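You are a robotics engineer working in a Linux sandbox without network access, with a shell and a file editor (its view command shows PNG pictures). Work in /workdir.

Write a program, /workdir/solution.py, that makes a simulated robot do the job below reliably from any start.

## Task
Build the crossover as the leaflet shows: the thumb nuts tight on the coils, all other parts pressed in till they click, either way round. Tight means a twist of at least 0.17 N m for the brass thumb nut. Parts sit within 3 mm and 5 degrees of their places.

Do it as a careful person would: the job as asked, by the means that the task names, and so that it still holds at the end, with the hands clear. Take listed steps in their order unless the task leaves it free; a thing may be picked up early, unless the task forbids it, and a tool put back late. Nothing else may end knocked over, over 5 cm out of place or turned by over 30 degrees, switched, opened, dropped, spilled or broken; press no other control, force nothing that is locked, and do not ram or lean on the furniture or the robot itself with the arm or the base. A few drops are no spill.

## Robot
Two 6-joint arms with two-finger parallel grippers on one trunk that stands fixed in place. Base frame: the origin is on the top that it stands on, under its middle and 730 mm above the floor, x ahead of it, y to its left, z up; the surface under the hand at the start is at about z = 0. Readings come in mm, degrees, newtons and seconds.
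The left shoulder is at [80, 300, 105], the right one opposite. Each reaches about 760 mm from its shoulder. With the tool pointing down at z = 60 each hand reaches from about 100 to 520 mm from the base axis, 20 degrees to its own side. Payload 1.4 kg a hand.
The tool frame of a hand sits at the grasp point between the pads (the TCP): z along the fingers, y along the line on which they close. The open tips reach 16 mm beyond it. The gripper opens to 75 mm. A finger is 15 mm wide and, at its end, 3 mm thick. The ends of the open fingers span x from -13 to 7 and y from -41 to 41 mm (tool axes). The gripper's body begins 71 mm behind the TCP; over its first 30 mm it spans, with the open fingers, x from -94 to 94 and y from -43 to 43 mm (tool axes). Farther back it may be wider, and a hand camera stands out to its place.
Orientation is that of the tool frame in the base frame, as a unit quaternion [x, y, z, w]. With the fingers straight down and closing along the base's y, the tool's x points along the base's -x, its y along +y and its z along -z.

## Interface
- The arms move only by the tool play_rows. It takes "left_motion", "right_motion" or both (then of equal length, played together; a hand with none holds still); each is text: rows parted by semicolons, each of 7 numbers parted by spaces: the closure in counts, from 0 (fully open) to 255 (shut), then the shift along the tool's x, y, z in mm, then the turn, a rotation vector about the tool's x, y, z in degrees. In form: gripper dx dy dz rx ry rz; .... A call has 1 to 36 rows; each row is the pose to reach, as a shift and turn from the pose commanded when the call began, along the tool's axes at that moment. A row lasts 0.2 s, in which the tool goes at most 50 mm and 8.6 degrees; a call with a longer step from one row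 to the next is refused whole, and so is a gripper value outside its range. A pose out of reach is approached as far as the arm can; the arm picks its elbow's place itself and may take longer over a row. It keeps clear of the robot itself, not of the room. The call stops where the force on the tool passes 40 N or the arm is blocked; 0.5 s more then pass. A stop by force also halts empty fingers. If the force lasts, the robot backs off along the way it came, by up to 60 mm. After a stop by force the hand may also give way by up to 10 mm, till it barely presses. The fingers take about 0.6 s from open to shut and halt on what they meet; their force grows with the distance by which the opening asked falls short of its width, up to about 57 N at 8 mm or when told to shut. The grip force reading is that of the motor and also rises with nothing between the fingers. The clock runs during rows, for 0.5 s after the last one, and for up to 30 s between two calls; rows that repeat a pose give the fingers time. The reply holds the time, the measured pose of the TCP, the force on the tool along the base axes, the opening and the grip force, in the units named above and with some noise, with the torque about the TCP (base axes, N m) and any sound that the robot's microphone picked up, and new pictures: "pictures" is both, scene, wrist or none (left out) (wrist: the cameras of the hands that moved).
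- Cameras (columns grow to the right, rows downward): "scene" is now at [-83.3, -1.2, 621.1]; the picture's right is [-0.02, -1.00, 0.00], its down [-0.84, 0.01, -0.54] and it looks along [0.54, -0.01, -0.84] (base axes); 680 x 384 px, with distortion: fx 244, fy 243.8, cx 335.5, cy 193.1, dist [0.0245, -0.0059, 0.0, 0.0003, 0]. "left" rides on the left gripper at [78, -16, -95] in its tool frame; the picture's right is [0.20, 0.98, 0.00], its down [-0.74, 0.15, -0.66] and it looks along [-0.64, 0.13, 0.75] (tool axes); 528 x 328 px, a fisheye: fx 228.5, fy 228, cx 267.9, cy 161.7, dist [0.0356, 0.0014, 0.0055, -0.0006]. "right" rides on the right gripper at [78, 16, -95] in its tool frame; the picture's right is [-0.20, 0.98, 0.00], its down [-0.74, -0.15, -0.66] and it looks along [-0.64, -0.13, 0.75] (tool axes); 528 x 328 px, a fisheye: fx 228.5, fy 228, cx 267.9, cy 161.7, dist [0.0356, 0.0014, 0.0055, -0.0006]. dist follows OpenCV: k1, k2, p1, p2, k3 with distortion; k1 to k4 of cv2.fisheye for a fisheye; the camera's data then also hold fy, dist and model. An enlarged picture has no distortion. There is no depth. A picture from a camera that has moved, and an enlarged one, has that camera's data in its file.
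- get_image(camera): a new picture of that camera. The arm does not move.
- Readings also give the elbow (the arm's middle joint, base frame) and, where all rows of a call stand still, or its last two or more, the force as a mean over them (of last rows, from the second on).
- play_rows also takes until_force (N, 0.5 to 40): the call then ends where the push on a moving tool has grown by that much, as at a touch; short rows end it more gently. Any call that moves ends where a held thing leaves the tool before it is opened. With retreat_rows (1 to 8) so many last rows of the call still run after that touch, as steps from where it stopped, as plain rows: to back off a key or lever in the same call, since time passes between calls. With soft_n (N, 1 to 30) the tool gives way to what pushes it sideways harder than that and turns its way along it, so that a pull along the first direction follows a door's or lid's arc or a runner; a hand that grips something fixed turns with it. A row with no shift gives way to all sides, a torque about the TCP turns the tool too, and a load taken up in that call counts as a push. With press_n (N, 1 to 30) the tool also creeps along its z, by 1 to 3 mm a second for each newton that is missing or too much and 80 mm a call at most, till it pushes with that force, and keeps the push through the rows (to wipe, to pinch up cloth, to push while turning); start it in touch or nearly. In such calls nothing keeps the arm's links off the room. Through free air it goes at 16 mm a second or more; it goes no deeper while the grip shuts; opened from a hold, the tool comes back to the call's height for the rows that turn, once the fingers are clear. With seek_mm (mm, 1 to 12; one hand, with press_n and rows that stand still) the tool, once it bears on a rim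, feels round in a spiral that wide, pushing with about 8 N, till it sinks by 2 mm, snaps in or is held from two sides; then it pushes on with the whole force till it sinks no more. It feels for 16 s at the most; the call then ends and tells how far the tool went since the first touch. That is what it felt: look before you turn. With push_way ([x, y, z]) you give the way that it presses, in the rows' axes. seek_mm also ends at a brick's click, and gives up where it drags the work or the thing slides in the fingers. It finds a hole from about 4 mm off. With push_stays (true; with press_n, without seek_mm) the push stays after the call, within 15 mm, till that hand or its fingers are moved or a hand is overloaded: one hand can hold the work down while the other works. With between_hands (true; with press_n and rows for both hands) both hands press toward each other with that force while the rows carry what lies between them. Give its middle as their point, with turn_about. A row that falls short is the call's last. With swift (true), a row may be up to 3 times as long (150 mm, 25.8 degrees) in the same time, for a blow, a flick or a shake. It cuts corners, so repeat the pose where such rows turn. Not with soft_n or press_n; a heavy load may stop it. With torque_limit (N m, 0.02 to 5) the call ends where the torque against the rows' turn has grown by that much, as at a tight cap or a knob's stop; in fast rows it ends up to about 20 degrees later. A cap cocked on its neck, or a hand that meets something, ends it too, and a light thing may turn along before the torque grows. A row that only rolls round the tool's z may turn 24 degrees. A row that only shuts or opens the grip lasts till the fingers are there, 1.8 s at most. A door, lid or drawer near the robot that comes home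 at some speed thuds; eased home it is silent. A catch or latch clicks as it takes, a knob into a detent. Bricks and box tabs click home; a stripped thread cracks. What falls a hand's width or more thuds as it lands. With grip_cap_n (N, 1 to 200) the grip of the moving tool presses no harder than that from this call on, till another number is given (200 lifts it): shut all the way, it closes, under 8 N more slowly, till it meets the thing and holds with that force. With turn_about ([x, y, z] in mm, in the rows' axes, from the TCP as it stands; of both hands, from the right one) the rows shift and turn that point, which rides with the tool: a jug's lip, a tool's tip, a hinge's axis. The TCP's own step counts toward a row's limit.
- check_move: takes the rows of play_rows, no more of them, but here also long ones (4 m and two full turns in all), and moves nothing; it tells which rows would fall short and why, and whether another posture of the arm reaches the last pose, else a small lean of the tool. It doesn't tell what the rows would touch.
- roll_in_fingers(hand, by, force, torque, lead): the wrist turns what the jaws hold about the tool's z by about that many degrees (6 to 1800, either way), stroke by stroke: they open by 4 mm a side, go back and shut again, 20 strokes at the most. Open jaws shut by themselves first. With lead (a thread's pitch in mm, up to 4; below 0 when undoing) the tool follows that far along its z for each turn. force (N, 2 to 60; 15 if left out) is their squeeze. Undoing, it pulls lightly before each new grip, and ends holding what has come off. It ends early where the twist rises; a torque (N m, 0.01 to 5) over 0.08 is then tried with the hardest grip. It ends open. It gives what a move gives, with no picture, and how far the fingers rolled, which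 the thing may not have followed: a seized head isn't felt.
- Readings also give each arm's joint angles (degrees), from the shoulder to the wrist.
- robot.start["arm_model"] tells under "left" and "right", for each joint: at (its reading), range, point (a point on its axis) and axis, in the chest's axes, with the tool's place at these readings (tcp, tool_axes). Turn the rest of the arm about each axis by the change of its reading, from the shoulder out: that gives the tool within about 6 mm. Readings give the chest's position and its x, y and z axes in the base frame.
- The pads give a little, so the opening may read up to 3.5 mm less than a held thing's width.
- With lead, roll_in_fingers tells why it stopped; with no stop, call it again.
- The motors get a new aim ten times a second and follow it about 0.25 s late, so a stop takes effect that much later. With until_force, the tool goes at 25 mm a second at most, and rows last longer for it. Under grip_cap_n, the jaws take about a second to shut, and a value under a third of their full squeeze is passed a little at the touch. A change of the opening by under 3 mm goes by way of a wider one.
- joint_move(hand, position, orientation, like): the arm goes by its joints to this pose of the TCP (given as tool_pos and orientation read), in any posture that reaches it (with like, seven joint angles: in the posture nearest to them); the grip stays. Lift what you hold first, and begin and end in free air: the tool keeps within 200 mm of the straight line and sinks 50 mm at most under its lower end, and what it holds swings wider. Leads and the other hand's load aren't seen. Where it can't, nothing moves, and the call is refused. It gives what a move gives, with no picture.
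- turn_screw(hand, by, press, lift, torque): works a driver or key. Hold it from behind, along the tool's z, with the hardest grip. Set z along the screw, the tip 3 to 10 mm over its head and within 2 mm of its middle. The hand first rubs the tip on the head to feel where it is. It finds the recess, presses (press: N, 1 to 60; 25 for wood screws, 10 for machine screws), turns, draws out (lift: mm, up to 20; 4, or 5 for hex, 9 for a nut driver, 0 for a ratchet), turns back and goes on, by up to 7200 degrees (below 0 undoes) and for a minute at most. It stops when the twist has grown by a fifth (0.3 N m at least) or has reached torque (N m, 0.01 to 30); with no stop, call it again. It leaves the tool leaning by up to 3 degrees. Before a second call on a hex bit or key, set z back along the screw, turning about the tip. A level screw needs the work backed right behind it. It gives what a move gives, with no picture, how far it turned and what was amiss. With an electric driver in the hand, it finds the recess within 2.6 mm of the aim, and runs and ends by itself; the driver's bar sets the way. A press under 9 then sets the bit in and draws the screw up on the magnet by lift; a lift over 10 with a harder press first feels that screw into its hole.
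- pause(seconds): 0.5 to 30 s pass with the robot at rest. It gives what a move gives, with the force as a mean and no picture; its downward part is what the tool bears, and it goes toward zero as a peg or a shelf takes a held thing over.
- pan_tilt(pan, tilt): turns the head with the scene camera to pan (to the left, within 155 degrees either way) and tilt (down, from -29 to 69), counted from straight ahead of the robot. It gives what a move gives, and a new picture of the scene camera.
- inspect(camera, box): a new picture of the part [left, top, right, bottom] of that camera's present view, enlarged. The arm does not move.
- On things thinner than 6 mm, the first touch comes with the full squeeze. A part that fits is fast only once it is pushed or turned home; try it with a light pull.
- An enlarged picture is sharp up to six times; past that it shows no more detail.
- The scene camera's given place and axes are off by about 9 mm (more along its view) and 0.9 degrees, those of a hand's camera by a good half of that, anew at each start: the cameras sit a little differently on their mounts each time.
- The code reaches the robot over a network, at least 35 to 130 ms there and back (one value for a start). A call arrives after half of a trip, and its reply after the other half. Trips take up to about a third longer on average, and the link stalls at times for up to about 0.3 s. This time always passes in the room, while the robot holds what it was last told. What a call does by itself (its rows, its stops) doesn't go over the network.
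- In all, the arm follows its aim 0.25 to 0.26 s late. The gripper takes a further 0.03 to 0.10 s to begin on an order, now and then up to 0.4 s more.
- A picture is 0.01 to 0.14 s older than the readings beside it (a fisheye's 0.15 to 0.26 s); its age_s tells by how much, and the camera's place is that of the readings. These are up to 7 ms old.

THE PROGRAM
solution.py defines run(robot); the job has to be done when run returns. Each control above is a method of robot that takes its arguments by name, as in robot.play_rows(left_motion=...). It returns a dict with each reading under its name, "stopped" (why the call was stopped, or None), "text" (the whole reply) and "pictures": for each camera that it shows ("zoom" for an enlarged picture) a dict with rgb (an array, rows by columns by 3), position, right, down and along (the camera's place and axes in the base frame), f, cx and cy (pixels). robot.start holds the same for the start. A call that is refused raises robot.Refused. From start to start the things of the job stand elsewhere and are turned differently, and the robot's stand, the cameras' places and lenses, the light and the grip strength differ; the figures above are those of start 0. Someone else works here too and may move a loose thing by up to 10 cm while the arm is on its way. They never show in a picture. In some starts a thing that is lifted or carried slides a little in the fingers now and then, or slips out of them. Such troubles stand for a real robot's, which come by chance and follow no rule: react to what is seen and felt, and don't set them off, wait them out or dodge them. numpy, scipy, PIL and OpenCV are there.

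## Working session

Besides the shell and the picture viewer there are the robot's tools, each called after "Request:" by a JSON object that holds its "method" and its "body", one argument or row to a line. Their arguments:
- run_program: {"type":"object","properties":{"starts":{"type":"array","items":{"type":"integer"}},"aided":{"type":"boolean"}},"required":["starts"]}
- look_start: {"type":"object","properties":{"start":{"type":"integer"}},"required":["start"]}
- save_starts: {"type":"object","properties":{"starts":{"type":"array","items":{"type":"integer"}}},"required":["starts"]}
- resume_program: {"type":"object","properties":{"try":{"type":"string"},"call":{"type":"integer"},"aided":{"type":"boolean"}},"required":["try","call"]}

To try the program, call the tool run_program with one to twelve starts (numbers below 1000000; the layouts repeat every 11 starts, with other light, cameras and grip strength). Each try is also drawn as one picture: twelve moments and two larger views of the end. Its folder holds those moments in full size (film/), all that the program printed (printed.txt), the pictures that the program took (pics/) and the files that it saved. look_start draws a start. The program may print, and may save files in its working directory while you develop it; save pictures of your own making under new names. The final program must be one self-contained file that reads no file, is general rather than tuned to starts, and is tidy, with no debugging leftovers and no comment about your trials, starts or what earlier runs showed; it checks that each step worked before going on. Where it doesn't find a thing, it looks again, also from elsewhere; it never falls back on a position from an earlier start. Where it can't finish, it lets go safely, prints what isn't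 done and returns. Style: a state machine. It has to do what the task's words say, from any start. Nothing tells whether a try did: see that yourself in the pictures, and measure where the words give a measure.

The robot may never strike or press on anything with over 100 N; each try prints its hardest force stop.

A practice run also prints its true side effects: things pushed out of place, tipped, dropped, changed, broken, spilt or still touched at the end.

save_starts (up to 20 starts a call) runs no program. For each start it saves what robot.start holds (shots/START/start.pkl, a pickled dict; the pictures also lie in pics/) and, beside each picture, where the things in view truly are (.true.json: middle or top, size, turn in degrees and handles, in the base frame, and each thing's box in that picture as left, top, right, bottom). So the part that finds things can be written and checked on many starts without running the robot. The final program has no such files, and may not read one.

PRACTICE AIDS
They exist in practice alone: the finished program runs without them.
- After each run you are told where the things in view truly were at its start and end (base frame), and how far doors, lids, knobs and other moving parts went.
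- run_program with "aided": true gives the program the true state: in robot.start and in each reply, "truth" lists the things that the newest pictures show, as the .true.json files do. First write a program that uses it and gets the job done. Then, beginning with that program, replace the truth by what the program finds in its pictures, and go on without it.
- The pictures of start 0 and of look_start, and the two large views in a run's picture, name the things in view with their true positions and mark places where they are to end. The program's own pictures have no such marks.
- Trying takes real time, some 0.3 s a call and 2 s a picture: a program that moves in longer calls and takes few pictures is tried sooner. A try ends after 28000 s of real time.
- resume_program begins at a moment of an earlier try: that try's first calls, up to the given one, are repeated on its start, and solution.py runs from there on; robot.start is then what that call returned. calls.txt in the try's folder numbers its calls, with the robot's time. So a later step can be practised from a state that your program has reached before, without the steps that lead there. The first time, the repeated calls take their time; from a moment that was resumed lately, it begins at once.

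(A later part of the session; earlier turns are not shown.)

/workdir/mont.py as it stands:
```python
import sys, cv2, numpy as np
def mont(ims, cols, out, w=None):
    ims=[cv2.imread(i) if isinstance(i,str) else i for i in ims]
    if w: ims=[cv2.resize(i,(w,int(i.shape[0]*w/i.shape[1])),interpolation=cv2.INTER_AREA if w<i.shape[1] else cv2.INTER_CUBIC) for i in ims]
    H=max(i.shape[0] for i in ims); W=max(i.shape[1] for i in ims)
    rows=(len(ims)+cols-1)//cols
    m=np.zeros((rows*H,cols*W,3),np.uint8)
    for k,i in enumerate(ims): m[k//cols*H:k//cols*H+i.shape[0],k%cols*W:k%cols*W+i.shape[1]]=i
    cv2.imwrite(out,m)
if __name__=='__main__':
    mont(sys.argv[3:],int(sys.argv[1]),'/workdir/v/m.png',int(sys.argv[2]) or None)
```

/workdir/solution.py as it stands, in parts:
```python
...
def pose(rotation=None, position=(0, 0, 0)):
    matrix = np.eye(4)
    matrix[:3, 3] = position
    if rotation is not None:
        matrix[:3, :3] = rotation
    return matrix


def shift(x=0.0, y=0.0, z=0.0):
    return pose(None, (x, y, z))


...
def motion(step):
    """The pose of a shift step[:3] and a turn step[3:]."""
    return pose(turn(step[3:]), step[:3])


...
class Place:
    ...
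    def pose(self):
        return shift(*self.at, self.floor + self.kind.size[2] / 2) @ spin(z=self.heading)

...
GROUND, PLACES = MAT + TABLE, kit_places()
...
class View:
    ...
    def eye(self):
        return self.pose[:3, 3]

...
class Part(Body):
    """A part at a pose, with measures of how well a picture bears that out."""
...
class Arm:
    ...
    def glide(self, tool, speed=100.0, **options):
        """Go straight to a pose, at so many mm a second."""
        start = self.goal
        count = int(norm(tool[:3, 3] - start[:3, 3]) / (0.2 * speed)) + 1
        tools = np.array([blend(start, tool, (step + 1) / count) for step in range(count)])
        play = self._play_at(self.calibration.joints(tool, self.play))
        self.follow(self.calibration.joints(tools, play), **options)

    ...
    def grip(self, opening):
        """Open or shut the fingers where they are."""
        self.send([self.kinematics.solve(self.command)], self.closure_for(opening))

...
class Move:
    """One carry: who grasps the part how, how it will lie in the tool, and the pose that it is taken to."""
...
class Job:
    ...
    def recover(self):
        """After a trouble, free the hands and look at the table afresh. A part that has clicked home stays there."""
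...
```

```bash
cd /workdir && export OMP_NUM_THREADS=1 && cat > tmock.py <<'E'
import pickle,numpy as np,solution as S
from scipy.spatial.transform import Rotation
class R:
    class Refused(Exception): pass
    def __init__(s):
        s.start=pickle.load(open('shots/0/start.pkl','rb')); s.state=dict(s.start); s.stop=None; s.calls=0
    def play_rows(s,**k):
        hand='left' if 'left_motion' in k else 'right'
        rows=np.array([[float(x) for x in r.split()] for r in k[hand+'_motion'].split(';')])
        row=rows[min(2,len(rows)-1)] if s.stop else rows[-1]
        T=S.pose(Rotation.from_quat(s.state[hand+'_orientation']).as_matrix(),s.state[hand+'_tool_pos'])@S.motion(row[1:])
        s.state.update({hand+'_orientation':Rotation.from_matrix(T[:3,:3]).as_quat(),hand+'_tool_pos':T[:3,3],hand+'_gripper_width':75*(1-row[0]/255),'stopped':s.stop})
        s.stop=None; s.calls+=1; print('  call',hand,len(rows),'rows ->',T[:3,3].round(1),row[0])
        return dict(s.state)
r=R(); j=S.Job(r); a=j.arms[1]
r.stop='stopped in row 3 (right hand): the held thing left the tool; the commanded pose is now the measured one'
a.glide(S.shift(z=60)@a.tool,60); print('went on')
a.grip(0); r.stop='stopped in row 3 (right hand): the held thing left the tool'
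try: a.glide(S.shift(z=-60)@a.tool,60)
except S.Trouble as t: print('trouble',t)
place=S.PLACES[-1]; j.part=S.Part(place.kind,place.pose); j.place=place; j.move=S.Move(a,a.tool,20,30,50,np.eye(4),place.pose,True,0)
for c in (True,False):
    a.clicked=c; print(c,j.recover().__name__,j.engaged)
j.part=None; print(j.recover().__name__)
E
python tmock.py && cp -r src src_050 && cp solution.py solution_050_final.py
```

```text
  call right 6 rows -> [ 413.3 -296.7  151.4] 0.0
  call right 4 rows -> [ 443.2 -296.5  172.6] 0.0
went on
  call right 1 rows -> [ 443.2 -296.5  172.6] 255.0
  call right 6 rows -> [ 441.7 -296.5  136.2] 255.0
trouble the right arm was stopped: stopped in row 3 (right hand): the held thing left the tool
  call right 2 rows -> [ 440.7 -296.5  136.1] 255.0
  call right 1 rows -> [ 440.7 -296.5  136.1] 227.8
True placed False
False survey False
survey
```

Request:
{"method": "run_program", "body": {
  "starts": [243,244,245,246,247,248,249,250,251,252,253]
}}

```text
start 243: the program ran to its end; ended at 1021 s after 679 calls; force stops 0; side effects: none; picture: runs/050_start243/film.png
truly, at the start (base frame, mm): large copper coil middle [482.0, 215.0, 26.0], turned 90.0 degrees; medium copper coil middle [542.0, 319.0, 19.0], turned -158.0 degrees; small copper coil middle [171.0, 127.0, 16.0], turned 177.0 degrees; brass thumb nut middle [194.0, 251.0, 21.0], turned 165.0 degrees; brass thumb nut middle [238.0, 171.0, 21.0], turned 163.0 degrees; ceramic resistor middle [220.0, 11.0, 20.0], turned -52.0 degrees; ceramic resistor middle [465.0, -16.0, 20.0], turned -165.0 degrees; green terminal block middle [168.0, -95.0, 10.0], turned 158.0 degrees; green terminal block middle [248.0, -271.0, 21.0], turned -175.0 degrees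; orange blade fuse middle [518.0, -264.0, 22.0], turned 127.0 degrees; yellow can capacitor middle [339.0, -275.0, 34.0], turned 177.0 degrees; blue can capacitor middle [510.0, -326.0, 20.0], turned -175.0 degrees; red can capacitor middle [411.0, -192.0, 29.0], turned -112.0 degrees; black can capacitor middle [424.0, -265.0, 26.0], turned -38.0 degrees; circuit board middle [357.0, 65.0, 38.0], turned -90.0 degrees; crossover kit board middle [357.0, 65.0, 10.0], turned -90.0 degrees
truly, at the end (base frame, mm): large copper coil middle [397.0, 150.0, 37.0], turned 74.0 degrees; medium copper coil middle [397.0, 74.0, 35.0], turned 156.0 degrees; small copper coil middle [397.0, 6.0, 33.0], turned -140.0 degrees; brass thumb nut middle [397.0, 73.0, 57.0], turned -176.0 degrees; brass thumb nut middle [398.0, 150.0, 61.0], turned 180.0 degrees; brass thumb nut middle [397.0, 5.0, 53.0], turned 42.0 degrees; ceramic resistor middle [317.0, -6.0, 31.0], turned -90.0 degrees; ceramic resistor middle [317.0, -39.0, 31.0], turned -90.0 degrees; green terminal block middle [358.0, 204.0, 32.0], turned -90.0 degrees; green terminal block middle [357.0, -74.0, 32.0], turned 89.0 degrees; orange blade fuse middle [405.0, -47.0, 33.0], turned -90.0 degrees; yellow can capacitor middle [321.0, 161.0, 45.0], turned -153.0 degrees; blue can capacitor middle [321.0, 112.0, 42.0], turned -73.0 degrees; red can capacitor middle [320.0, 69.0, 40.0], turned -112.0 degrees; black can capacitor middle [320.0, 30.0, 37.0], turned 37.0 degrees; cable reeler crank middle [306.0, 680.0, 312.0], turned to 0.0 degrees (shut 0.0, open 360.0)
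truly, parts that move: flight case left latch turns from 0 (shut) to 70 (open) degrees: 0 at the start, 0 to 0 on the way, 0 at the end; cable reeler crank turns from 0 (shut) to 360 (open) degrees: 0 at the start, 0 to 0 on the way, 0 at the end
Fitted: the large coil at (40, 85).
grasp: the left arm was stopped: stopped in row 4 (left hand): the held thing left the tool; the commanded pose is now the measured one
Fitted: the medium coil at (40, 8).
Fitted: the small coil at (40, -60).
Fitted: the thumb nut at (40, 85).
Fitted: the thumb nut at (40, 8).
Fitted: the thumb nut at (40, -60).
Fitted: the resistor at (-40, -72).
Fitted: the resistor at (-40, -105).
Fitted: the terminal block at (0, -139).
Fitted: the terminal block at (0, 139).
Fitted: the fuse at (48, -112).
Fitted: the black capacitor at (-37, -36).
Fitted: the red capacitor at (-37, 3).
Fitted: the blue capacitor at (-37, 47).
Fitted: the yellow capacitor at (-37, 95).

start 244: the program ran to its end; ended at 986 s after 657 calls; force stops 0; side effects: none; picture: runs/050_start244/film.png
truly, at the start (base frame, mm): large copper coil middle [550.0, 341.0, 21.0], turned -116.0 degrees; medium copper coil middle [177.0, 306.0, 20.0], turned -87.0 degrees; small copper coil middle [251.0, 285.0, 22.0], turned 77.0 degrees; brass thumb nut middle [418.0, 255.0, 21.0], turned -33.0 degrees; brass thumb nut middle [414.0, 306.0, 21.0], turned 92.0 degrees; brass thumb nut middle [240.0, 425.0, 21.0], turned -162.0 degrees; ceramic resistor middle [316.0, -269.0, 20.0], turned 33.0 degrees; ceramic resistor middle [158.0, -103.0, 9.0], turned -93.0 degrees; green terminal block middle [162.0, 73.0, 10.0], turned 9.0 degrees; green terminal block middle [232.0, -82.0, 21.0], turned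 165.0 degrees; orange blade fuse middle [471.0, 11.0, 22.0], turned 154.0 degrees; yellow can capacitor middle [486.0, -115.0, 34.0], turned 131.0 degrees; blue can capacitor middle [331.0, -203.0, 31.0], turned 18.0 degrees; red can capacitor middle [433.0, -126.0, 29.0], turned 77.0 degrees; black can capacitor middle [289.0, -341.0, 15.0], turned 101.0 degrees; circuit board middle [357.0, 65.0, 38.0], turned -90.0 degrees
truly, at the end (base frame, mm): large copper coil middle [398.0, 150.0, 37.0], turned -41.0 degrees; medium copper coil middle [397.0, 73.0, 35.0], turned 63.0 degrees; small copper coil middle [398.0, 5.0, 33.0], turned 122.0 degrees; brass thumb nut middle [398.0, 72.0, 57.0], turned 177.0 degrees; brass thumb nut middle [398.0, 149.0, 61.0], turned 60.0 degrees; brass thumb nut middle [398.0, 4.0, 53.0], turned 94.0 degrees; ceramic resistor middle [318.0, -40.0, 31.0], turned 90.0 degrees; ceramic resistor middle [318.0, -7.0, 31.0], turned -90.0 degrees; green terminal block middle [358.0, 203.0, 32.0], turned 90.0 degrees; green terminal block middle [358.0, -75.0, 32.0], turned 90.0 degrees; orange blade fuse middle [406.0, -48.0, 33.0], turned 89.0 degrees; yellow can capacitor middle [321.0, 160.0, 44.0], turned 175.0 degrees; blue can capacitor middle [321.0, 112.0, 42.0], turned -11.0 degrees; red can capacitor middle [321.0, 68.0, 40.0], turned 152.0 degrees; black can capacitor middle [321.0, 29.0, 37.0], turned 117.0 degrees; cable reeler crank middle [306.0, 680.0, 312.0], turned to 0.0 degrees (shut 0.0, open 360.0)
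truly, parts that move: flight case left latch turns from 0 (shut) to 70 (open) degrees: 0 at the start, 0 to 0 on the way, 0 at the end; cable reeler crank turns from 0 (shut) to 360 (open) degrees: 0 at the start, 0 to 0 on the way, 0 at the end
Fitted: the large coil at (40, 85).
Fitted: the medium coil at (40, 8).
Fitted: the small coil at (40, -60).
Fitted: the thumb nut at (40, 85).
Fitted: the thumb nut at (40, 8).
Fitted: the thumb nut at (40, -60).
Fitted: the resistor at (-40, -72).
Fitted: the resistor at (-40, -105).
Fitted: the terminal block at (0, -139).
Fitted: the terminal block at (0, 139).
Fitted: the fuse at (48, -112).
Fitted: the black capacitor at (-37, -36).
Fitted: the red capacitor at (-37, 3).
Fitted: the blue capacitor at (-37, 47).
Fitted: the yellow capacitor at (-37, 95).

start 245: the program ran to its end; ended at 967 s after 622 calls; force stops 0; side effects: none; picture: runs/050_start245/film.png
truly, at the start (base frame, mm): large copper coil middle [503.0, 400.0, 26.0], turned 0.0 degrees; medium copper coil middle [208.0, 365.0, 24.0], turned -57.0 degrees; small copper coil middle [454.0, 326.0, 22.0], turned -177.0 degrees; brass thumb nut middle [472.0, 41.0, 21.0], turned -143.0 degrees; brass thumb nut middle [503.0, 270.0, 21.0], turned 113.0 degrees; brass thumb nut middle [471.0, 163.0, 21.0], turned -111.0 degrees; ceramic resistor middle [373.0, -201.0, 20.0], turned -118.0 degrees; ceramic resistor middle [254.0, -299.0, 20.0], turned 12.0 degrees; green terminal block middle [208.0, -11.0, 21.0], turned -85.0 degrees; green terminal block middle [220.0, -128.0, 21.0], turned -171.0 degrees; orange blade fuse middle [406.0, -151.0, 22.0], turned -3.0 degrees; yellow can capacitor middle [234.0, 51.0, 34.0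], turned 1.0 degrees; blue can capacitor middle [501.0, -108.0, 31.0], turned -15.0 degrees; red can capacitor middle [553.0, -221.0, 18.0], turned 149.0 degrees; black can capacitor middle [510.0, -235.0, 26.0], turned 86.0 degrees; circuit board middle [357.0, 65.0, 38.0], turned -90.0 degrees
truly, at the end (base frame, mm): large copper coil middle [397.0, 150.0, 37.0], turned -30.0 degrees; medium copper coil middle [397.0, 73.0, 35.0], turned -147.0 degrees; small copper coil middle [398.0, 6.0, 33.0], turned 153.0 degrees; brass thumb nut middle [397.0, 5.0, 53.0], turned -174.0 degrees; brass thumb nut middle [398.0, 73.0, 57.0], turned 56.0 degrees; brass thumb nut middle [398.0, 150.0, 61.0], turned -158.0 degrees; ceramic resistor middle [317.0, -39.0, 31.0], turned -90.0 degrees; ceramic resistor middle [317.0, -6.0, 31.0], turned -90.0 degrees; green terminal block middle [358.0, 205.0, 32.0], turned -91.0 degrees; green terminal block middle [357.0, -73.0, 32.0], turned 90.0 degrees; orange blade fuse middle [405.0, -47.0, 33.0], turned 90.0 degrees; yellow can capacitor middle [321.0, 161.0, 44.0], turned 1.0 degrees; blue can capacitor middle [321.0, 113.0, 42.0], turned 45.0 degrees; red can capacitor middle [321.0, 69.0, 40.0], turned 59.0 degrees; black can capacitor middle [320.0, 29.0, 37.0], turned 146.0 degrees; circuit board middle [358.0, 66.0, 38.0], turned -90.0 degrees
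truly, parts that move: flight case left latch turns from 0 (shut) to 70 (open) degrees: 0 at the start, 0 to 0 on the way, 0 at the end; cable reeler crank turns from 0 (shut) to 360 (open) degrees: 0 at the start, 0 to 0 on the way, 0 at the end
Fitted: the large coil at (40, 85).
Fitted: the medium coil at (40, 8).
Fitted: the small coil at (40, -60).
Fitted: the thumb nut at (40, 85).
Fitted: the thumb nut at (40, 8).
Fitted: the thumb nut at (40, -60).
Fitted: the resistor at (-40, -105).
Fitted: the resistor at (-40, -72).
Fitted: the terminal block at (0, -139).
Fitted: the terminal block at (0, 139).
Fitted: the fuse at (48, -112).
Fitted: the black capacitor at (-37, -36).
Fitted: the red capacitor at (-37, 3).
Fitted: the blue capacitor at (-37, 47).
Fitted: the yellow capacitor at (-37, 95).

start 246: the program ran to its end; ended at 979 s after 620 calls; force stops 0; side effects: none; picture: runs/050_start246/film.png
truly, at the start (base frame, mm): large copper coil middle [309.0, 326.0, 26.0], turned 67.0 degrees; medium copper coil middle [532.0, 392.0, 21.0], turned -99.0 degrees; small copper coil middle [208.0, 314.0, 22.0], turned -154.0 degrees; brass thumb nut middle [487.0, 22.0, 21.0], turned 139.0 degrees; brass thumb nut middle [467.0, 318.0, 21.0], turned -134.0 degrees; brass thumb nut middle [325.0, 430.0, 21.0], turned 63.0 degrees; ceramic resistor middle [496.0, -270.0, 20.0], turned -138.0 degrees; ceramic resistor middle [249.0, 19.0, 20.0], turned 12.0 degrees; green terminal block middle [287.0, -277.0, 21.0], turned 124.0 degrees; green terminal block middle [169.0, -11.0, 10.0], turned -135.0 degrees; orange blade fuse middle [480.0, -37.0, 22.0], turned -140.0 degrees; yellow can capacitor middle [552.0, -277.0, 23.0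], turned 121.0 degrees; blue can capacitor middle [375.0, -210.0, 31.0], turned -81.0 degrees; red can capacitor middle [171.0, -245.0, 18.0], turned 62.0 degrees; black can capacitor middle [496.0, -84.0, 26.0], turned 164.0 degrees; circuit board middle [357.0, 65.0, 38.0], turned -90.0 degrees
truly, at the end (base frame, mm): large copper coil middle [398.0, 150.0, 37.0], turned 62.0 degrees; medium copper coil middle [397.0, 74.0, 35.0], turned 75.0 degrees; small copper coil middle [397.0, 6.0, 33.0], turned -124.0 degrees; brass thumb nut middle [398.0, 73.0, 57.0], turned 125.0 degrees; brass thumb nut middle [398.0, 150.0, 61.0], turned 171.0 degrees; brass thumb nut middle [397.0, 5.0, 53.0], turned -56.0 degrees; ceramic resistor middle [317.0, -39.0, 31.0], turned -91.0 degrees; ceramic resistor middle [317.0, -6.0, 31.0], turned 90.0 degrees; green terminal block middle [357.0, -74.0, 32.0], turned 89.0 degrees; green terminal block middle [358.0, 204.0, 32.0], turned -90.0 degrees; orange blade fuse middle [405.0, -47.0, 33.0], turned -90.0 degrees; yellow can capacitor middle [321.0, 161.0, 44.0], turned 31.0 degrees; blue can capacitor middle [321.0, 113.0, 42.0], turned 38.0 degrees; red can capacitor middle [321.0, 69.0, 40.0], turned 62.0 degrees; black can capacitor middle [320.0, 30.0, 37.0], turned 164.0 degrees; circuit board middle [358.0, 65.0, 38.0], turned -90.0 degrees
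truly, parts that move: flight case left latch turns from 0 (shut) to 70 (open) degrees: 0 at the start, 0 to 0 on the way, 0 at the end; cable reeler crank turns from 0 (shut) to 360 (open) degrees: 0 at the start, 0 to 0 on the way, 0 at the end
grasp: the left arm was stopped: stopped in row 4 (left hand): the held thing left the tool; the commanded pose is now the measured one
Fitted: the large coil at (40, 85).
Fitted: the medium coil at (40, 8).
Fitted: the small coil at (40, -60).
Fitted: the thumb nut at (40, 85).
Fitted: the thumb nut at (40, 8).
Fitted: the thumb nut at (40, -60).
Fitted: the resistor at (-40, -72).
Fitted: the resistor at (-40, -105).
Fitted: the terminal block at (0, -139).
Fitted: the terminal block at (0, 139).
Fitted: the fuse at (48, -112).
Fitted: the black capacitor at (-37, -36).
Fitted: the red capacitor at (-37, 3).
Fitted: the blue capacitor at (-37, 47).
Fitted: the yellow capacitor at (-37, 95).

start 247: the program ran to its end; ended at 1045 s after 711 calls; force stops 0; side effects: none; picture: runs/050_start247/film.png
truly, at the start (base frame, mm): large copper coil middle [330.0, 287.0, 26.0], turned 97.0 degrees; medium copper coil middle [210.0, 68.0, 24.0], turned -145.0 degrees; small copper coil middle [460.0, 372.0, 22.0], turned 145.0 degrees; brass thumb nut middle [167.0, 218.0, 10.0], turned 86.0 degrees; brass thumb nut middle [233.0, 169.0, 21.0], turned -144.0 degrees; brass thumb nut middle [198.0, 347.0, 21.0], turned 29.0 degrees; ceramic resistor middle [509.0, -81.0, 20.0], turned -179.0 degrees; ceramic resistor middle [393.0, -151.0, 20.0], turned 14.0 degrees; green terminal block middle [174.0, 139.0, 16.0], turned -71.0 degrees; green terminal block middle [260.0, -297.0, 21.0], turned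 36.0 degrees; orange blade fuse middle [447.0, -233.0, 22.0], turned 162.0 degrees; yellow can capacitor middle [327.0, -193.0, 34.0], turned -134.0 degrees; blue can capacitor middle [490.0, -226.0, 31.0], turned -95.0 degrees; red can capacitor middle [465.0, 23.0, 29.0], turned 110.0 degrees; black can capacitor middle [178.0, -119.0, 15.0], turned -108.0 degrees; circuit board middle [357.0, 65.0, 38.0], turned -90.0 degrees
truly, at the end (base frame, mm): large copper coil middle [398.0, 151.0, 37.0], turned 142.0 degrees; medium copper coil middle [397.0, 74.0, 35.0], turned -115.0 degrees; small copper coil middle [397.0, 5.0, 33.0], turned 84.0 degrees; brass thumb nut middle [397.0, 151.0, 61.0], turned 97.0 degrees; brass thumb nut middle [397.0, 74.0, 57.0], turned -109.0 degrees; brass thumb nut middle [397.0, 6.0, 53.0], turned -88.0 degrees; ceramic resistor middle [317.0, -39.0, 31.0], turned -90.0 degrees; ceramic resistor middle [317.0, -6.0, 31.0], turned -90.0 degrees; green terminal block middle [358.0, 205.0, 32.0], turned 90.0 degrees; green terminal block middle [356.0, -73.0, 32.0], turned 89.0 degrees; orange blade fuse middle [404.0, -46.0, 33.0], turned -90.0 degrees; yellow can capacitor middle [320.0, 161.0, 45.0], turned -149.0 degrees; blue can capacitor middle [320.0, 113.0, 42.0], turned -77.0 degrees; red can capacitor middle [320.0, 69.0, 40.0], turned -11.0 degrees; black can capacitor middle [320.0, 30.0, 37.0], turned -154.0 degrees; circuit board middle [357.0, 66.0, 38.0], turned -90.0 degrees
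truly, parts that move: flight case left latch turns from 0 (shut) to 70 (open) degrees: 0 at the start, 0 to 0 on the way, 0 at the end; cable reeler crank turns from 0 (shut) to 360 (open) degrees: 0 at the start, 0 to 0 on the way, 0 at the end
Fitted: the large coil at (40, 85).
Fitted: the medium coil at (40, 8).
Fitted: the small coil at (40, -60).
Fitted: the thumb nut at (40, 85).
Fitted: the thumb nut at (40, 8).
Fitted: the thumb nut at (40, -60).
Fitted: the resistor at (-40, -72).
Fitted: the resistor at (-40, -105).
Fitted: the terminal block at (0, -139).
Fitted: the terminal block at (0, 139).
Fitted: the fuse at (48, -112).
Fitted: the black capacitor at (-37, -36).
Fitted: the red capacitor at (-37, 3).
carry: the right arm was stopped: stopped in row 13 (right hand): the held thing left the tool; the commanded pose is now the measured one
Fitted: the blue capacitor at (-37, 47).
Fitted: the yellow capacitor at (-37, 95).

start 248: the program ran to its end; ended at 1189 s after 774 calls; force stops 0; side effects: none; picture: runs/050_start248/film.png
truly, at the start (base frame, mm): large copper coil middle [194.0, 241.0, 26.0], turned 16.0 degrees; medium copper coil middle [451.0, 395.0, 24.0], turned 25.0 degrees; small copper coil middle [486.0, 198.0, 22.0], turned 158.0 degrees; brass thumb nut middle [313.0, 384.0, 21.0], turned 18.0 degrees; brass thumb nut middle [242.0, 75.0, 21.0], turned 66.0 degrees; brass thumb nut middle [155.0, 87.0, 10.0], turned 27.0 degrees; ceramic resistor middle [547.0, -172.0, 9.0], turned 20.0 degrees; ceramic resistor middle [180.0, -15.0, 16.0], turned -101.0 degrees; green terminal block middle [296.0, -333.0, 8.0], turned 45.0 degrees; green terminal block middle [140.0, -219.0, 10.0], turned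 134.0 degrees; orange blade fuse middle [197.0, -239.0, 22.0], turned -78.0 degrees; yellow can capacitor middle [443.0, -254.0, 34.0], turned -164.0 degrees; blue can capacitor middle [569.0, -263.0, 20.0], turned 127.0 degrees; red can capacitor middle [359.0, -187.0, 29.0], turned -54.0 degrees; black can capacitor middle [268.0, -247.0, 26.0], turned 43.0 degrees; circuit board middle [357.0, 65.0, 38.0], turned -90.0 degrees
truly, at the end (base frame, mm): large copper coil middle [397.0, 151.0, 37.0], turned 61.0 degrees; medium copper coil middle [397.0, 73.0, 35.0], turned -50.0 degrees; small copper coil middle [397.0, 6.0, 33.0], turned 128.0 degrees; brass thumb nut middle [397.0, 6.0, 53.0], turned -116.0 degrees; brass thumb nut middle [398.0, 74.0, 57.0], turned 96.0 degrees; brass thumb nut middle [398.0, 151.0, 61.0], turned 59.0 degrees; ceramic resistor middle [317.0, -39.0, 31.0], turned 89.0 degrees; ceramic resistor middle [317.0, -6.0, 31.0], turned 91.0 degrees; green terminal block middle [358.0, 205.0, 32.0], turned -91.0 degrees; green terminal block middle [357.0, -73.0, 32.0], turned -90.0 degrees; orange blade fuse middle [405.0, -46.0, 33.0], turned -90.0 degrees; yellow can capacitor middle [321.0, 161.0, 44.0], turned 106.0 degrees; blue can capacitor middle [321.0, 113.0, 42.0], turned -143.0 degrees; red can capacitor middle [321.0, 69.0, 40.0], turned 155.0 degrees; black can capacitor middle [320.0, 30.0, 37.0], turned 42.0 degrees; cable reeler crank middle [306.0, 680.0, 312.0], turned to 0.0 degrees (shut 0.0, open 360.0)
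truly, parts that move: flight case left latch turns from 0 (shut) to 70 (open) degrees: 0 at the start, 0 to 0 on the way, 0 at the end; cable reeler crank turns from 0 (shut) to 360 (open) degrees: 0 at the start, 0 to 0 on the way, 0 at the end
Fitted: the large coil at (40, 85).
Fitted: the medium coil at (40, 8).
Fitted: the small coil at (40, -60).
Fitted: the thumb nut at (40, 85).
Fitted: the thumb nut at (40, 8).
Fitted: the thumb nut at (40, -60).
Fitted: the resistor at (-40, -72).
grasp: the fingers are 0 mm apart on a part 48 mm wide
The resistor lies in its place but does not click, so it is taken to be upside down.
Fitted: the resistor at (-40, -105).
Fitted: the terminal block at (0, 139).
Fitted: the terminal block at (0, -139).
Fitted: the fuse at (48, -112).
Fitted: the black capacitor at (-37, -36).
Fitted: the red capacitor at (-37, 3).
Fitted: the blue capacitor at (-37, 47).
Fitted: the yellow capacitor at (-37, 95).

start 249: the program ran to its end; ended at 1007 s after 627 calls; force stops 0; side effects: none; picture: runs/050_start249/film.png
truly, at the start (base frame, mm): large copper coil middle [379.0, 412.0, 26.0], turned -30.0 degrees; medium copper coil middle [483.0, 133.0, 24.0], turned 78.0 degrees; small copper coil middle [492.0, 259.0, 22.0], turned -133.0 degrees; brass thumb nut middle [215.0, 146.0, 21.0], turned -9.0 degrees; brass thumb nut middle [567.0, 323.0, 10.0], turned 83.0 degrees; brass thumb nut middle [221.0, 336.0, 21.0], turned -22.0 degrees; ceramic resistor middle [481.0, -233.0, 20.0], turned 59.0 degrees; ceramic resistor middle [481.0, -172.0, 20.0], turned 31.0 degrees; green terminal block middle [163.0, 120.0, 10.0], turned 176.0 degrees; green terminal block middle [230.0, -7.0, 21.0], turned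 86.0 degrees; orange blade fuse middle [174.0, -194.0, 5.0], turned 143.0 degrees; yellow can capacitor middle [477.0, -65.0, 34.0], turned -53.0 degrees; blue can capacitor middle [393.0, -263.0, 31.0], turned -122.0 degrees; red can capacitor middle [550.0, -270.0, 18.0], turned -174.0 degrees; black can capacitor middle [158.0, -73.0, 15.0], turned 113.0 degrees; circuit board middle [357.0, 65.0, 38.0], turned -90.0 degrees
truly, at the end (base frame, mm): large copper coil middle [397.0, 151.0, 37.0], turned -120.0 degrees; medium copper coil middle [398.0, 75.0, 35.0], turned 78.0 degrees; small copper coil middle [397.0, 6.0, 33.0], turned -178.0 degrees; brass thumb nut middle [398.0, 74.0, 57.0], turned 5.0 degrees; brass thumb nut middle [398.0, 6.0, 53.0], turned -72.0 degrees; brass thumb nut middle [398.0, 151.0, 61.0], turned -55.0 degrees; ceramic resistor middle [318.0, -6.0, 31.0], turned 90.0 degrees; ceramic resistor middle [318.0, -39.0, 31.0], turned -90.0 degrees; green terminal block middle [357.0, 205.0, 32.0], turned -90.0 degrees; green terminal block middle [358.0, -73.0, 32.0], turned 90.0 degrees; orange blade fuse middle [406.0, -46.0, 33.0], turned 90.0 degrees; yellow can capacitor middle [320.0, 161.0, 44.0], turned 157.0 degrees; blue can capacitor middle [321.0, 113.0, 42.0], turned -91.0 degrees; red can capacitor middle [321.0, 69.0, 40.0], turned -130.0 degrees; black can capacitor middle [321.0, 30.0, 37.0], turned 158.0 degrees; cable reeler crank middle [306.0, 680.0, 312.0], turned to 0.0 degrees (shut 0.0, open 360.0)
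truly, parts that move: flight case left latch turns from 0 (shut) to 70 (open) degrees: 0 at the start, 0 to 0 on the way, 0 at the end; cable reeler crank turns from 0 (shut) to 360 (open) degrees: 0 at the start, 0 to 0 on the way, 0 at the end
Fitted: the large coil at (40, 85).
Fitted: the medium coil at (40, 8).
Fitted: the small coil at (40, -60).
Fitted: the thumb nut at (40, 85).
Fitted: the thumb nut at (40, 8).
Fitted: the thumb nut at (40, -60).
Fitted: the resistor at (-40, -72).
Fitted: the resistor at (-40, -105).
Fitted: the terminal block at (0, -139).
Fitted: the terminal block at (0, 139).
Fitted: the fuse at (48, -112).
Fitted: the black capacitor at (-37, -36).
Fitted: the red capacitor at (-37, 3).
Fitted: the blue capacitor at (-37, 47).
Fitted: the yellow capacitor at (-37, 95).

start 250: the program ran to its end; ended at 1063 s after 690 calls; force stops 0; side effects: none; picture: runs/050_start250/film.png
truly, at the start (base frame, mm): large copper coil middle [536.0, 355.0, 23.0], turned -148.0 degrees; medium copper coil middle [356.0, 359.0, 24.0], turned 104.0 degrees; small copper coil middle [280.0, 423.0, 22.0], turned -140.0 degrees; brass thumb nut middle [165.0, 143.0, 10.0], turned -48.0 degrees; brass thumb nut middle [181.0, 39.0, 11.0], turned 94.0 degrees; brass thumb nut middle [437.0, 423.0, 21.0], turned 170.0 degrees; ceramic resistor middle [231.0, -215.0, 20.0], turned 50.0 degrees; ceramic resistor middle [568.0, -192.0, 9.0], turned -174.0 degrees; green terminal block middle [248.0, 179.0, 21.0], turned 171.0 degrees; green terminal block middle [247.0, 5.0, 21.0], turned -4.0 degrees; orange blade fuse middle [549.0, -265.0, 5.0], turned -132.0 degrees; yellow can capacitor middle [426.0, -327.0, 23.0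], turned -50.0 degrees; blue can capacitor middle [245.0, -281.0, 31.0], turned -178.0 degrees; red can capacitor middle [475.0, -116.0, 29.0], turned 0.0 degrees; black can capacitor middle [341.0, -323.0, 15.0], turned -31.0 degrees; circuit board middle [357.0, 65.0, 38.0], turned -90.0 degrees
truly, at the end (base frame, mm): large copper coil middle [396.0, 151.0, 37.0], turned -105.0 degrees; medium copper coil middle [397.0, 74.0, 35.0], turned 149.0 degrees; small copper coil middle [396.0, 5.0, 33.0], turned 145.0 degrees; brass thumb nut middle [396.0, 151.0, 61.0], turned -32.0 degrees; brass thumb nut middle [396.0, 74.0, 57.0], turned 125.0 degrees; brass thumb nut middle [396.0, 6.0, 53.0], turned 65.0 degrees; ceramic resistor middle [316.0, -39.0, 31.0], turned -90.0 degrees; ceramic resistor middle [316.0, -6.0, 31.0], turned -90.0 degrees; green terminal block middle [356.0, 205.0, 32.0], turned -90.0 degrees; green terminal block middle [356.0, -73.0, 32.0], turned -89.0 degrees; orange blade fuse middle [404.0, -46.0, 33.0], turned 91.0 degrees; yellow can capacitor middle [319.0, 161.0, 44.0], turned 71.0 degrees; blue can capacitor middle [320.0, 113.0, 42.0], turned -148.0 degrees; red can capacitor middle [319.0, 69.0, 40.0], turned -105.0 degrees; black can capacitor middle [319.0, 30.0, 37.0], turned 14.0 degrees; cable reeler crank middle [306.0, 680.0, 312.0], turned to 0.0 degrees (shut 0.0, open 360.0)
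truly, parts that move: flight case left latch turns from 0 (shut) to 70 (open) degrees: 0 at the start, 0 to 0 on the way, 0 at the end; cable reeler crank turns from 0 (shut) to 360 (open) degrees: 0 at the start, 0 to 0 on the way, 0 at the end
Fitted: the large coil at (40, 85).
Fitted: the medium coil at (40, 8).
Fitted: the small coil at (40, -60).
Fitted: the thumb nut at (40, 85).
Fitted: the thumb nut at (40, 8).
Fitted: the thumb nut at (40, -60).
Fitted: the resistor at (-40, -105).
Fitted: the resistor at (-40, -72).
Fitted: the terminal block at (0, 139).
Fitted: the terminal block at (0, -139).
Fitted: the fuse at (48, -112).
Fitted: the black capacitor at (-37, -36).
Fitted: the red capacitor at (-37, 3).
Fitted: the blue capacitor at (-37, 47).
Fitted: the yellow capacitor at (-37, 95).

start 251: the program ran to its end; ended at 1011 s after 684 calls; force stops 0; side effects: none; picture: runs/050_start251/film.png
truly, at the start (base frame, mm): large copper coil middle [234.0, 324.0, 26.0], turned 175.0 degrees; medium copper coil middle [492.0, 287.0, 24.0], turned -170.0 degrees; small copper coil middle [218.0, 253.0, 22.0], turned -27.0 degrees; brass thumb nut middle [153.0, 148.0, 10.0], turned 145.0 degrees; brass thumb nut middle [389.0, 342.0, 21.0], turned -8.0 degrees; brass thumb nut middle [333.0, 368.0, 21.0], turned -116.0 degrees; ceramic resistor middle [491.0, 97.0, 20.0], turned -10.0 degrees; ceramic resistor middle [235.0, -26.0, 20.0], turned -164.0 degrees; green terminal block middle [518.0, -257.0, 21.0], turned 98.0 degrees; green terminal block middle [246.0, -260.0, 21.0], turned -15.0 degrees; orange blade fuse middle [481.0, -86.0, 22.0], turned -92.0 degrees; yellow can capacitor middle [480.0, -325.0, 23.0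], turned 159.0 degrees; blue can capacitor middle [423.0, -177.0, 31.0], turned 40.0 degrees; red can capacitor middle [164.0, 25.0, 12.0], turned 1.0 degrees; black can capacitor middle [153.0, -260.0, 15.0], turned -137.0 degrees; circuit board middle [357.0, 65.0, 38.0], turned -90.0 degrees
truly, at the end (base frame, mm): large copper coil middle [397.0, 150.0, 37.0], turned 115.0 degrees; medium copper coil middle [397.0, 74.0, 35.0], turned 160.0 degrees; small copper coil middle [397.0, 6.0, 33.0], turned 18.0 degrees; brass thumb nut middle [397.0, 5.0, 53.0], turned -168.0 degrees; brass thumb nut middle [397.0, 73.0, 57.0], turned -168.0 degrees; brass thumb nut middle [397.0, 150.0, 61.0], turned -114.0 degrees; ceramic resistor middle [317.0, -39.0, 31.0], turned -90.0 degrees; ceramic resistor middle [317.0, -6.0, 31.0], turned -90.0 degrees; green terminal block middle [357.0, 204.0, 32.0], turned 90.0 degrees; green terminal block middle [357.0, -74.0, 32.0], turned -90.0 degrees; orange blade fuse middle [405.0, -47.0, 33.0], turned -90.0 degrees; yellow can capacitor middle [320.0, 161.0, 45.0], turned 114.0 degrees; blue can capacitor middle [320.0, 112.0, 42.0], turned 54.0 degrees; red can capacitor middle [320.0, 69.0, 40.0], turned 91.0 degrees; black can capacitor middle [320.0, 29.0, 37.0], turned -167.0 degrees; circuit board middle [357.0, 65.0, 38.0], turned -90.0 degrees
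truly, parts that move: flight case left latch turns from 0 (shut) to 70 (open) degrees: 0 at the start, 0 to 0 on the way, 0 at the end
Fitted: the large coil at (40, 85).
Fitted: the medium coil at (40, 8).
Fitted: the small coil at (40, -60).
Fitted: the thumb nut at (40, 85).
Fitted: the thumb nut at (40, 8).
Fitted: the thumb nut at (40, -60).
Fitted: the resistor at (-40, -72).
Fitted: the resistor at (-40, -105).
Fitted: the terminal block at (0, -139).
Fitted: the terminal block at (0, 139).
Fitted: the fuse at (48, -112).
Fitted: the black capacitor at (-37, -36).
Fitted: the red capacitor at (-37, 3).
Fitted: the blue capacitor at (-37, 47).
Fitted: the yellow capacitor at (-37, 95).

start 252: the program ran to its end; ended at 1061 s after 695 calls; force stops 0; side effects: none; picture: runs/050_start252/film.png
truly, at the start (base frame, mm): large copper coil middle [214.0, 365.0, 26.0], turned 75.0 degrees; medium copper coil middle [489.0, 343.0, 24.0], turned -114.0 degrees; small copper coil middle [500.0, 116.0, 22.0], turned 76.0 degrees; brass thumb nut middle [202.0, 120.0, 21.0], turned 22.0 degrees; brass thumb nut middle [221.0, 254.0, 21.0], turned -144.0 degrees; brass thumb nut middle [306.0, 299.0, 21.0], turned 117.0 degrees; ceramic resistor middle [144.0, -237.0, 9.0], turned -179.0 degrees; ceramic resistor middle [187.0, -53.0, 18.0], turned -90.0 degrees; green terminal block middle [161.0, 48.0, 10.0], turned -16.0 degrees; green terminal block middle [218.0, -334.0, 8.0], turned -162.0 degrees; orange blade fuse middle [153.0, -105.0, 11.0], turned -17.0 degrees; yellow can capacitor middle [325.0, -126.0, 34.0], turned 152.0 degrees; blue can capacitor middle [542.0, -215.0, 15.0], turned 89.0 degrees; red can capacitor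 middle [289.0, -336.0, 18.0], turned -157.0 degrees; black can capacitor middle [454.0, -299.0, 26.0], turned -35.0 degrees; circuit board middle [357.0, 65.0, 38.0], turned -90.0 degrees
truly, at the end (base frame, mm): large copper coil middle [398.0, 149.0, 37.0], turned -15.0 degrees; medium copper coil middle [398.0, 73.0, 35.0], turned -159.0 degrees; small copper coil middle [398.0, 5.0, 33.0], turned 61.0 degrees; brass thumb nut middle [398.0, 5.0, 53.0], turned 56.0 degrees; brass thumb nut middle [398.0, 150.0, 61.0], turned -144.0 degrees; brass thumb nut middle [398.0, 73.0, 57.0], turned 104.0 degrees; ceramic resistor middle [318.0, -40.0, 31.0], turned 90.0 degrees; ceramic resistor middle [318.0, -7.0, 31.0], turned -90.0 degrees; green terminal block middle [358.0, 204.0, 32.0], turned 90.0 degrees; green terminal block middle [358.0, -74.0, 32.0], turned 90.0 degrees; orange blade fuse middle [406.0, -47.0, 33.0], turned -90.0 degrees; yellow can capacitor middle [321.0, 160.0, 45.0], turned 137.0 degrees; blue can capacitor middle [321.0, 112.0, 42.0], turned 164.0 degrees; red can capacitor middle [321.0, 68.0, 40.0], turned 53.0 degrees; black can capacitor middle [321.0, 29.0, 37.0], turned 9.0 degrees; circuit board middle [358.0, 65.0, 38.0], turned -90.0 degrees
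truly, parts that move: flight case left latch turns from 0 (shut) to 70 (open) degrees: 0 at the start, 0 to 0 on the way, 0 at the end; cable reeler crank turns from 0 (shut) to 360 (open) degrees: 0 at the start, 0 to 0 on the way, 0 at the end
Fitted: the large coil at (40, 85).
Fitted: the medium coil at (40, 8).
Fitted: the small coil at (40, -60).
Fitted: the thumb nut at (40, 85).
Fitted: the thumb nut at (40, 8).
Fitted: the thumb nut at (40, -60).
Fitted: the resistor at (-40, -72).
Fitted: the resistor at (-40, -105).
Fitted: the terminal block at (0, 139).
Fitted: the terminal block at (0, -139).
Fitted: the fuse at (48, -112).
Fitted: the black capacitor at (-37, -36).
Fitted: the red capacitor at (-37, 3).
Fitted: the blue capacitor at (-37, 47).
Fitted: the yellow capacitor at (-37, 95).

start 253: the program ran to its end; ended at 999 s after 661 calls; force stops 0; side effects: none; picture: runs/050_start253/film.png
truly, at the start (base frame, mm): large copper coil middle [439.0, 339.0, 26.0], turned 177.0 degrees; medium copper coil middle [209.0, 220.0, 24.0], turned -47.0 degrees; small copper coil middle [195.0, 306.0, 22.0], turned -26.0 degrees; brass thumb nut middle [339.0, 392.0, 21.0], turned -101.0 degrees; brass thumb nut middle [177.0, 25.0, 10.0], turned -119.0 degrees; brass thumb nut middle [484.0, 120.0, 21.0], turned -150.0 degrees; ceramic resistor middle [330.0, -224.0, 20.0], turned -116.0 degrees; ceramic resistor middle [256.0, -291.0, 20.0], turned -137.0 degrees; green terminal block middle [227.0, 68.0, 21.0], turned -5.0 degrees; green terminal block middle [396.0, -250.0, 21.0], turned 93.0 degrees; orange blade fuse middle [195.0, -229.0, 22.0], turned -110.0 degrees; yellow can capacitor middle [478.0, -97.0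, 34.0], turned 41.0 degrees; blue can capacitor middle [558.0, -261.0, 20.0], turned 65.0 degrees; red can capacitor middle [493.0, -226.0, 29.0], turned 13.0 degrees; black can capacitor middle [323.0, -125.0, 26.0], turned 7.0 degrees; circuit board middle [357.0, 65.0, 38.0], turned -90.0 degrees
truly, at the end (base frame, mm): large copper coil middle [399.0, 151.0, 37.0], turned 176.0 degrees; medium copper coil middle [398.0, 74.0, 35.0], turned -2.0 degrees; small copper coil middle [397.0, 6.0, 33.0], turned -10.0 degrees; brass thumb nut middle [398.0, 151.0, 61.0], turned 106.0 degrees; brass thumb nut middle [398.0, 74.0, 57.0], turned -73.0 degrees; brass thumb nut middle [398.0, 6.0, 53.0], turned 163.0 degrees; ceramic resistor middle [318.0, -6.0, 31.0], turned -90.0 degrees; ceramic resistor middle [318.0, -39.0, 31.0], turned -90.0 degrees; green terminal block middle [358.0, 205.0, 32.0], turned -90.0 degrees; green terminal block middle [358.0, -73.0, 32.0], turned 90.0 degrees; orange blade fuse middle [406.0, -46.0, 33.0], turned -90.0 degrees; yellow can capacitor middle [321.0, 161.0, 44.0], turned 71.0 degrees; blue can capacitor middle [321.0, 113.0, 42.0], turned -116.0 degrees; red can capacitor middle [321.0, 69.0, 40.0], turned 28.0 degrees; black can capacitor middle [321.0, 30.0, 37.0], turned 36.0 degrees; cable reeler crank middle [306.0, 680.0, 312.0], turned to 0.0 degrees (shut 0.0, open 360.0)
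truly, parts that move: flight case left latch turns from 0 (shut) to 70 (open) degrees: 0 at the start, 0 to 0 on the way, 0 at the end; cable reeler crank turns from 0 (shut) to 360 (open) degrees: 0 at the start, 0 to 0 on the way, 0 at the end
Fitted: the large coil at (40, 85).
Fitted: the medium coil at (40, 8).
Fitted: the small coil at (40, -60).
Fitted: the thumb nut at (40, 85).
Fitted: the thumb nut at (40, 8).
Fitted: the thumb nut at (40, -60).
Fitted: the resistor at (-40, -72).
Fitted: the resistor at (-40, -105).
Fitted: the terminal block at (0, -139).
Fitted: the terminal block at (0, 139).
Fitted: the fuse at (48, -112).
Fitted: the black capacitor at (-37, -36).
Fitted: the red capacitor at (-37, 3).
Fitted: the blue capacitor at (-37, 47).
Fitted: the yellow capacitor at (-37, 95).
```

```bash
cd /workdir && cmp solution.py runs/050_start253/solution.py && echo same && grep -n "DEV\|truth\|open(\|imwrite\|pickle" solution.py; head -32 solution.py; python - <<'E'
import cv2,numpy as np,glob
from mont import mont
ims=[]
for k in range(243,254):
    f=sorted(glob.glob(f'/workdir/runs/050_start{k}/pics/*_scene.png'),key=lambda p:int(p.split('/')[-1].split('_')[0]))[-1]
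    im=cv2.resize(cv2.imread(f)[110:310,180:460],None,fx=1.6,fy=1.6,interpolation=cv2.INTER_CUBIC)
    cv2.putText(im,str(k),(4,20),0,.7,(0,255,255),2); ims.append(im)
mont(ims,4,'/workdir/v/ends050.png')
fs=sorted(glob.glob('/workdir/runs/050_start248/pics/*.png'),key=lambda p:int(p.split('/')[-1].split('_')[0]))
sc=[i for i,f in enumerate(fs) if 'scene' in f]; print([fs[i].split('/')[-1] for i in sc])
i=sc[2]; ims=[]
for f in fs[i-6:i]+fs[i+7:i+11]:
    im=cv2.resize(cv2.imread(f),(280,280)); cv2.putText(im,f.split('/')[-1][:3],(4,20),0,.6,(0,255,255),1); ims.append(im)
mont(ims,5,'/workdir/v/g248.png')
E
```

```text
same
"""Build the loudspeaker crossover as its leaflet shows.

The scene camera finds the board and the loose parts, and each arm is calibrated against the
board with its own camera. A state machine (Job) then takes the parts in the leaflet's order:
it looks at each from close by, grasps it, sets it down for a new grasp where need be, brings
it to its place by the hand's camera, and presses it in till it clicks or turns it till it is
tight. After a trouble it frees the hands and looks at the table afresh.
"""

import contextlib
import functools
import itertools
from collections import Counter
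from dataclasses import dataclass

import cv2
import numpy as np
from numpy.linalg import inv as inverse
from scipy import ndimage
from scipy.optimize import least_squares
from scipy.spatial import ConvexHull
from scipy.spatial.transform import Rotation

# ----------------------------------------------------------------------------
# Geometry. Poses are 4 x 4 matrices; lengths are in mm, angles in degrees.
# ----------------------------------------------------------------------------

X, Y, Z = np.eye(3)
DOWN = np.diag([-1.0, 1.0, -1.0])
HANDS = ("left", "right")


['000_scene.png', '006_scene.png', '459_scene.png', '478_scene.png', '825_scene.png']
```

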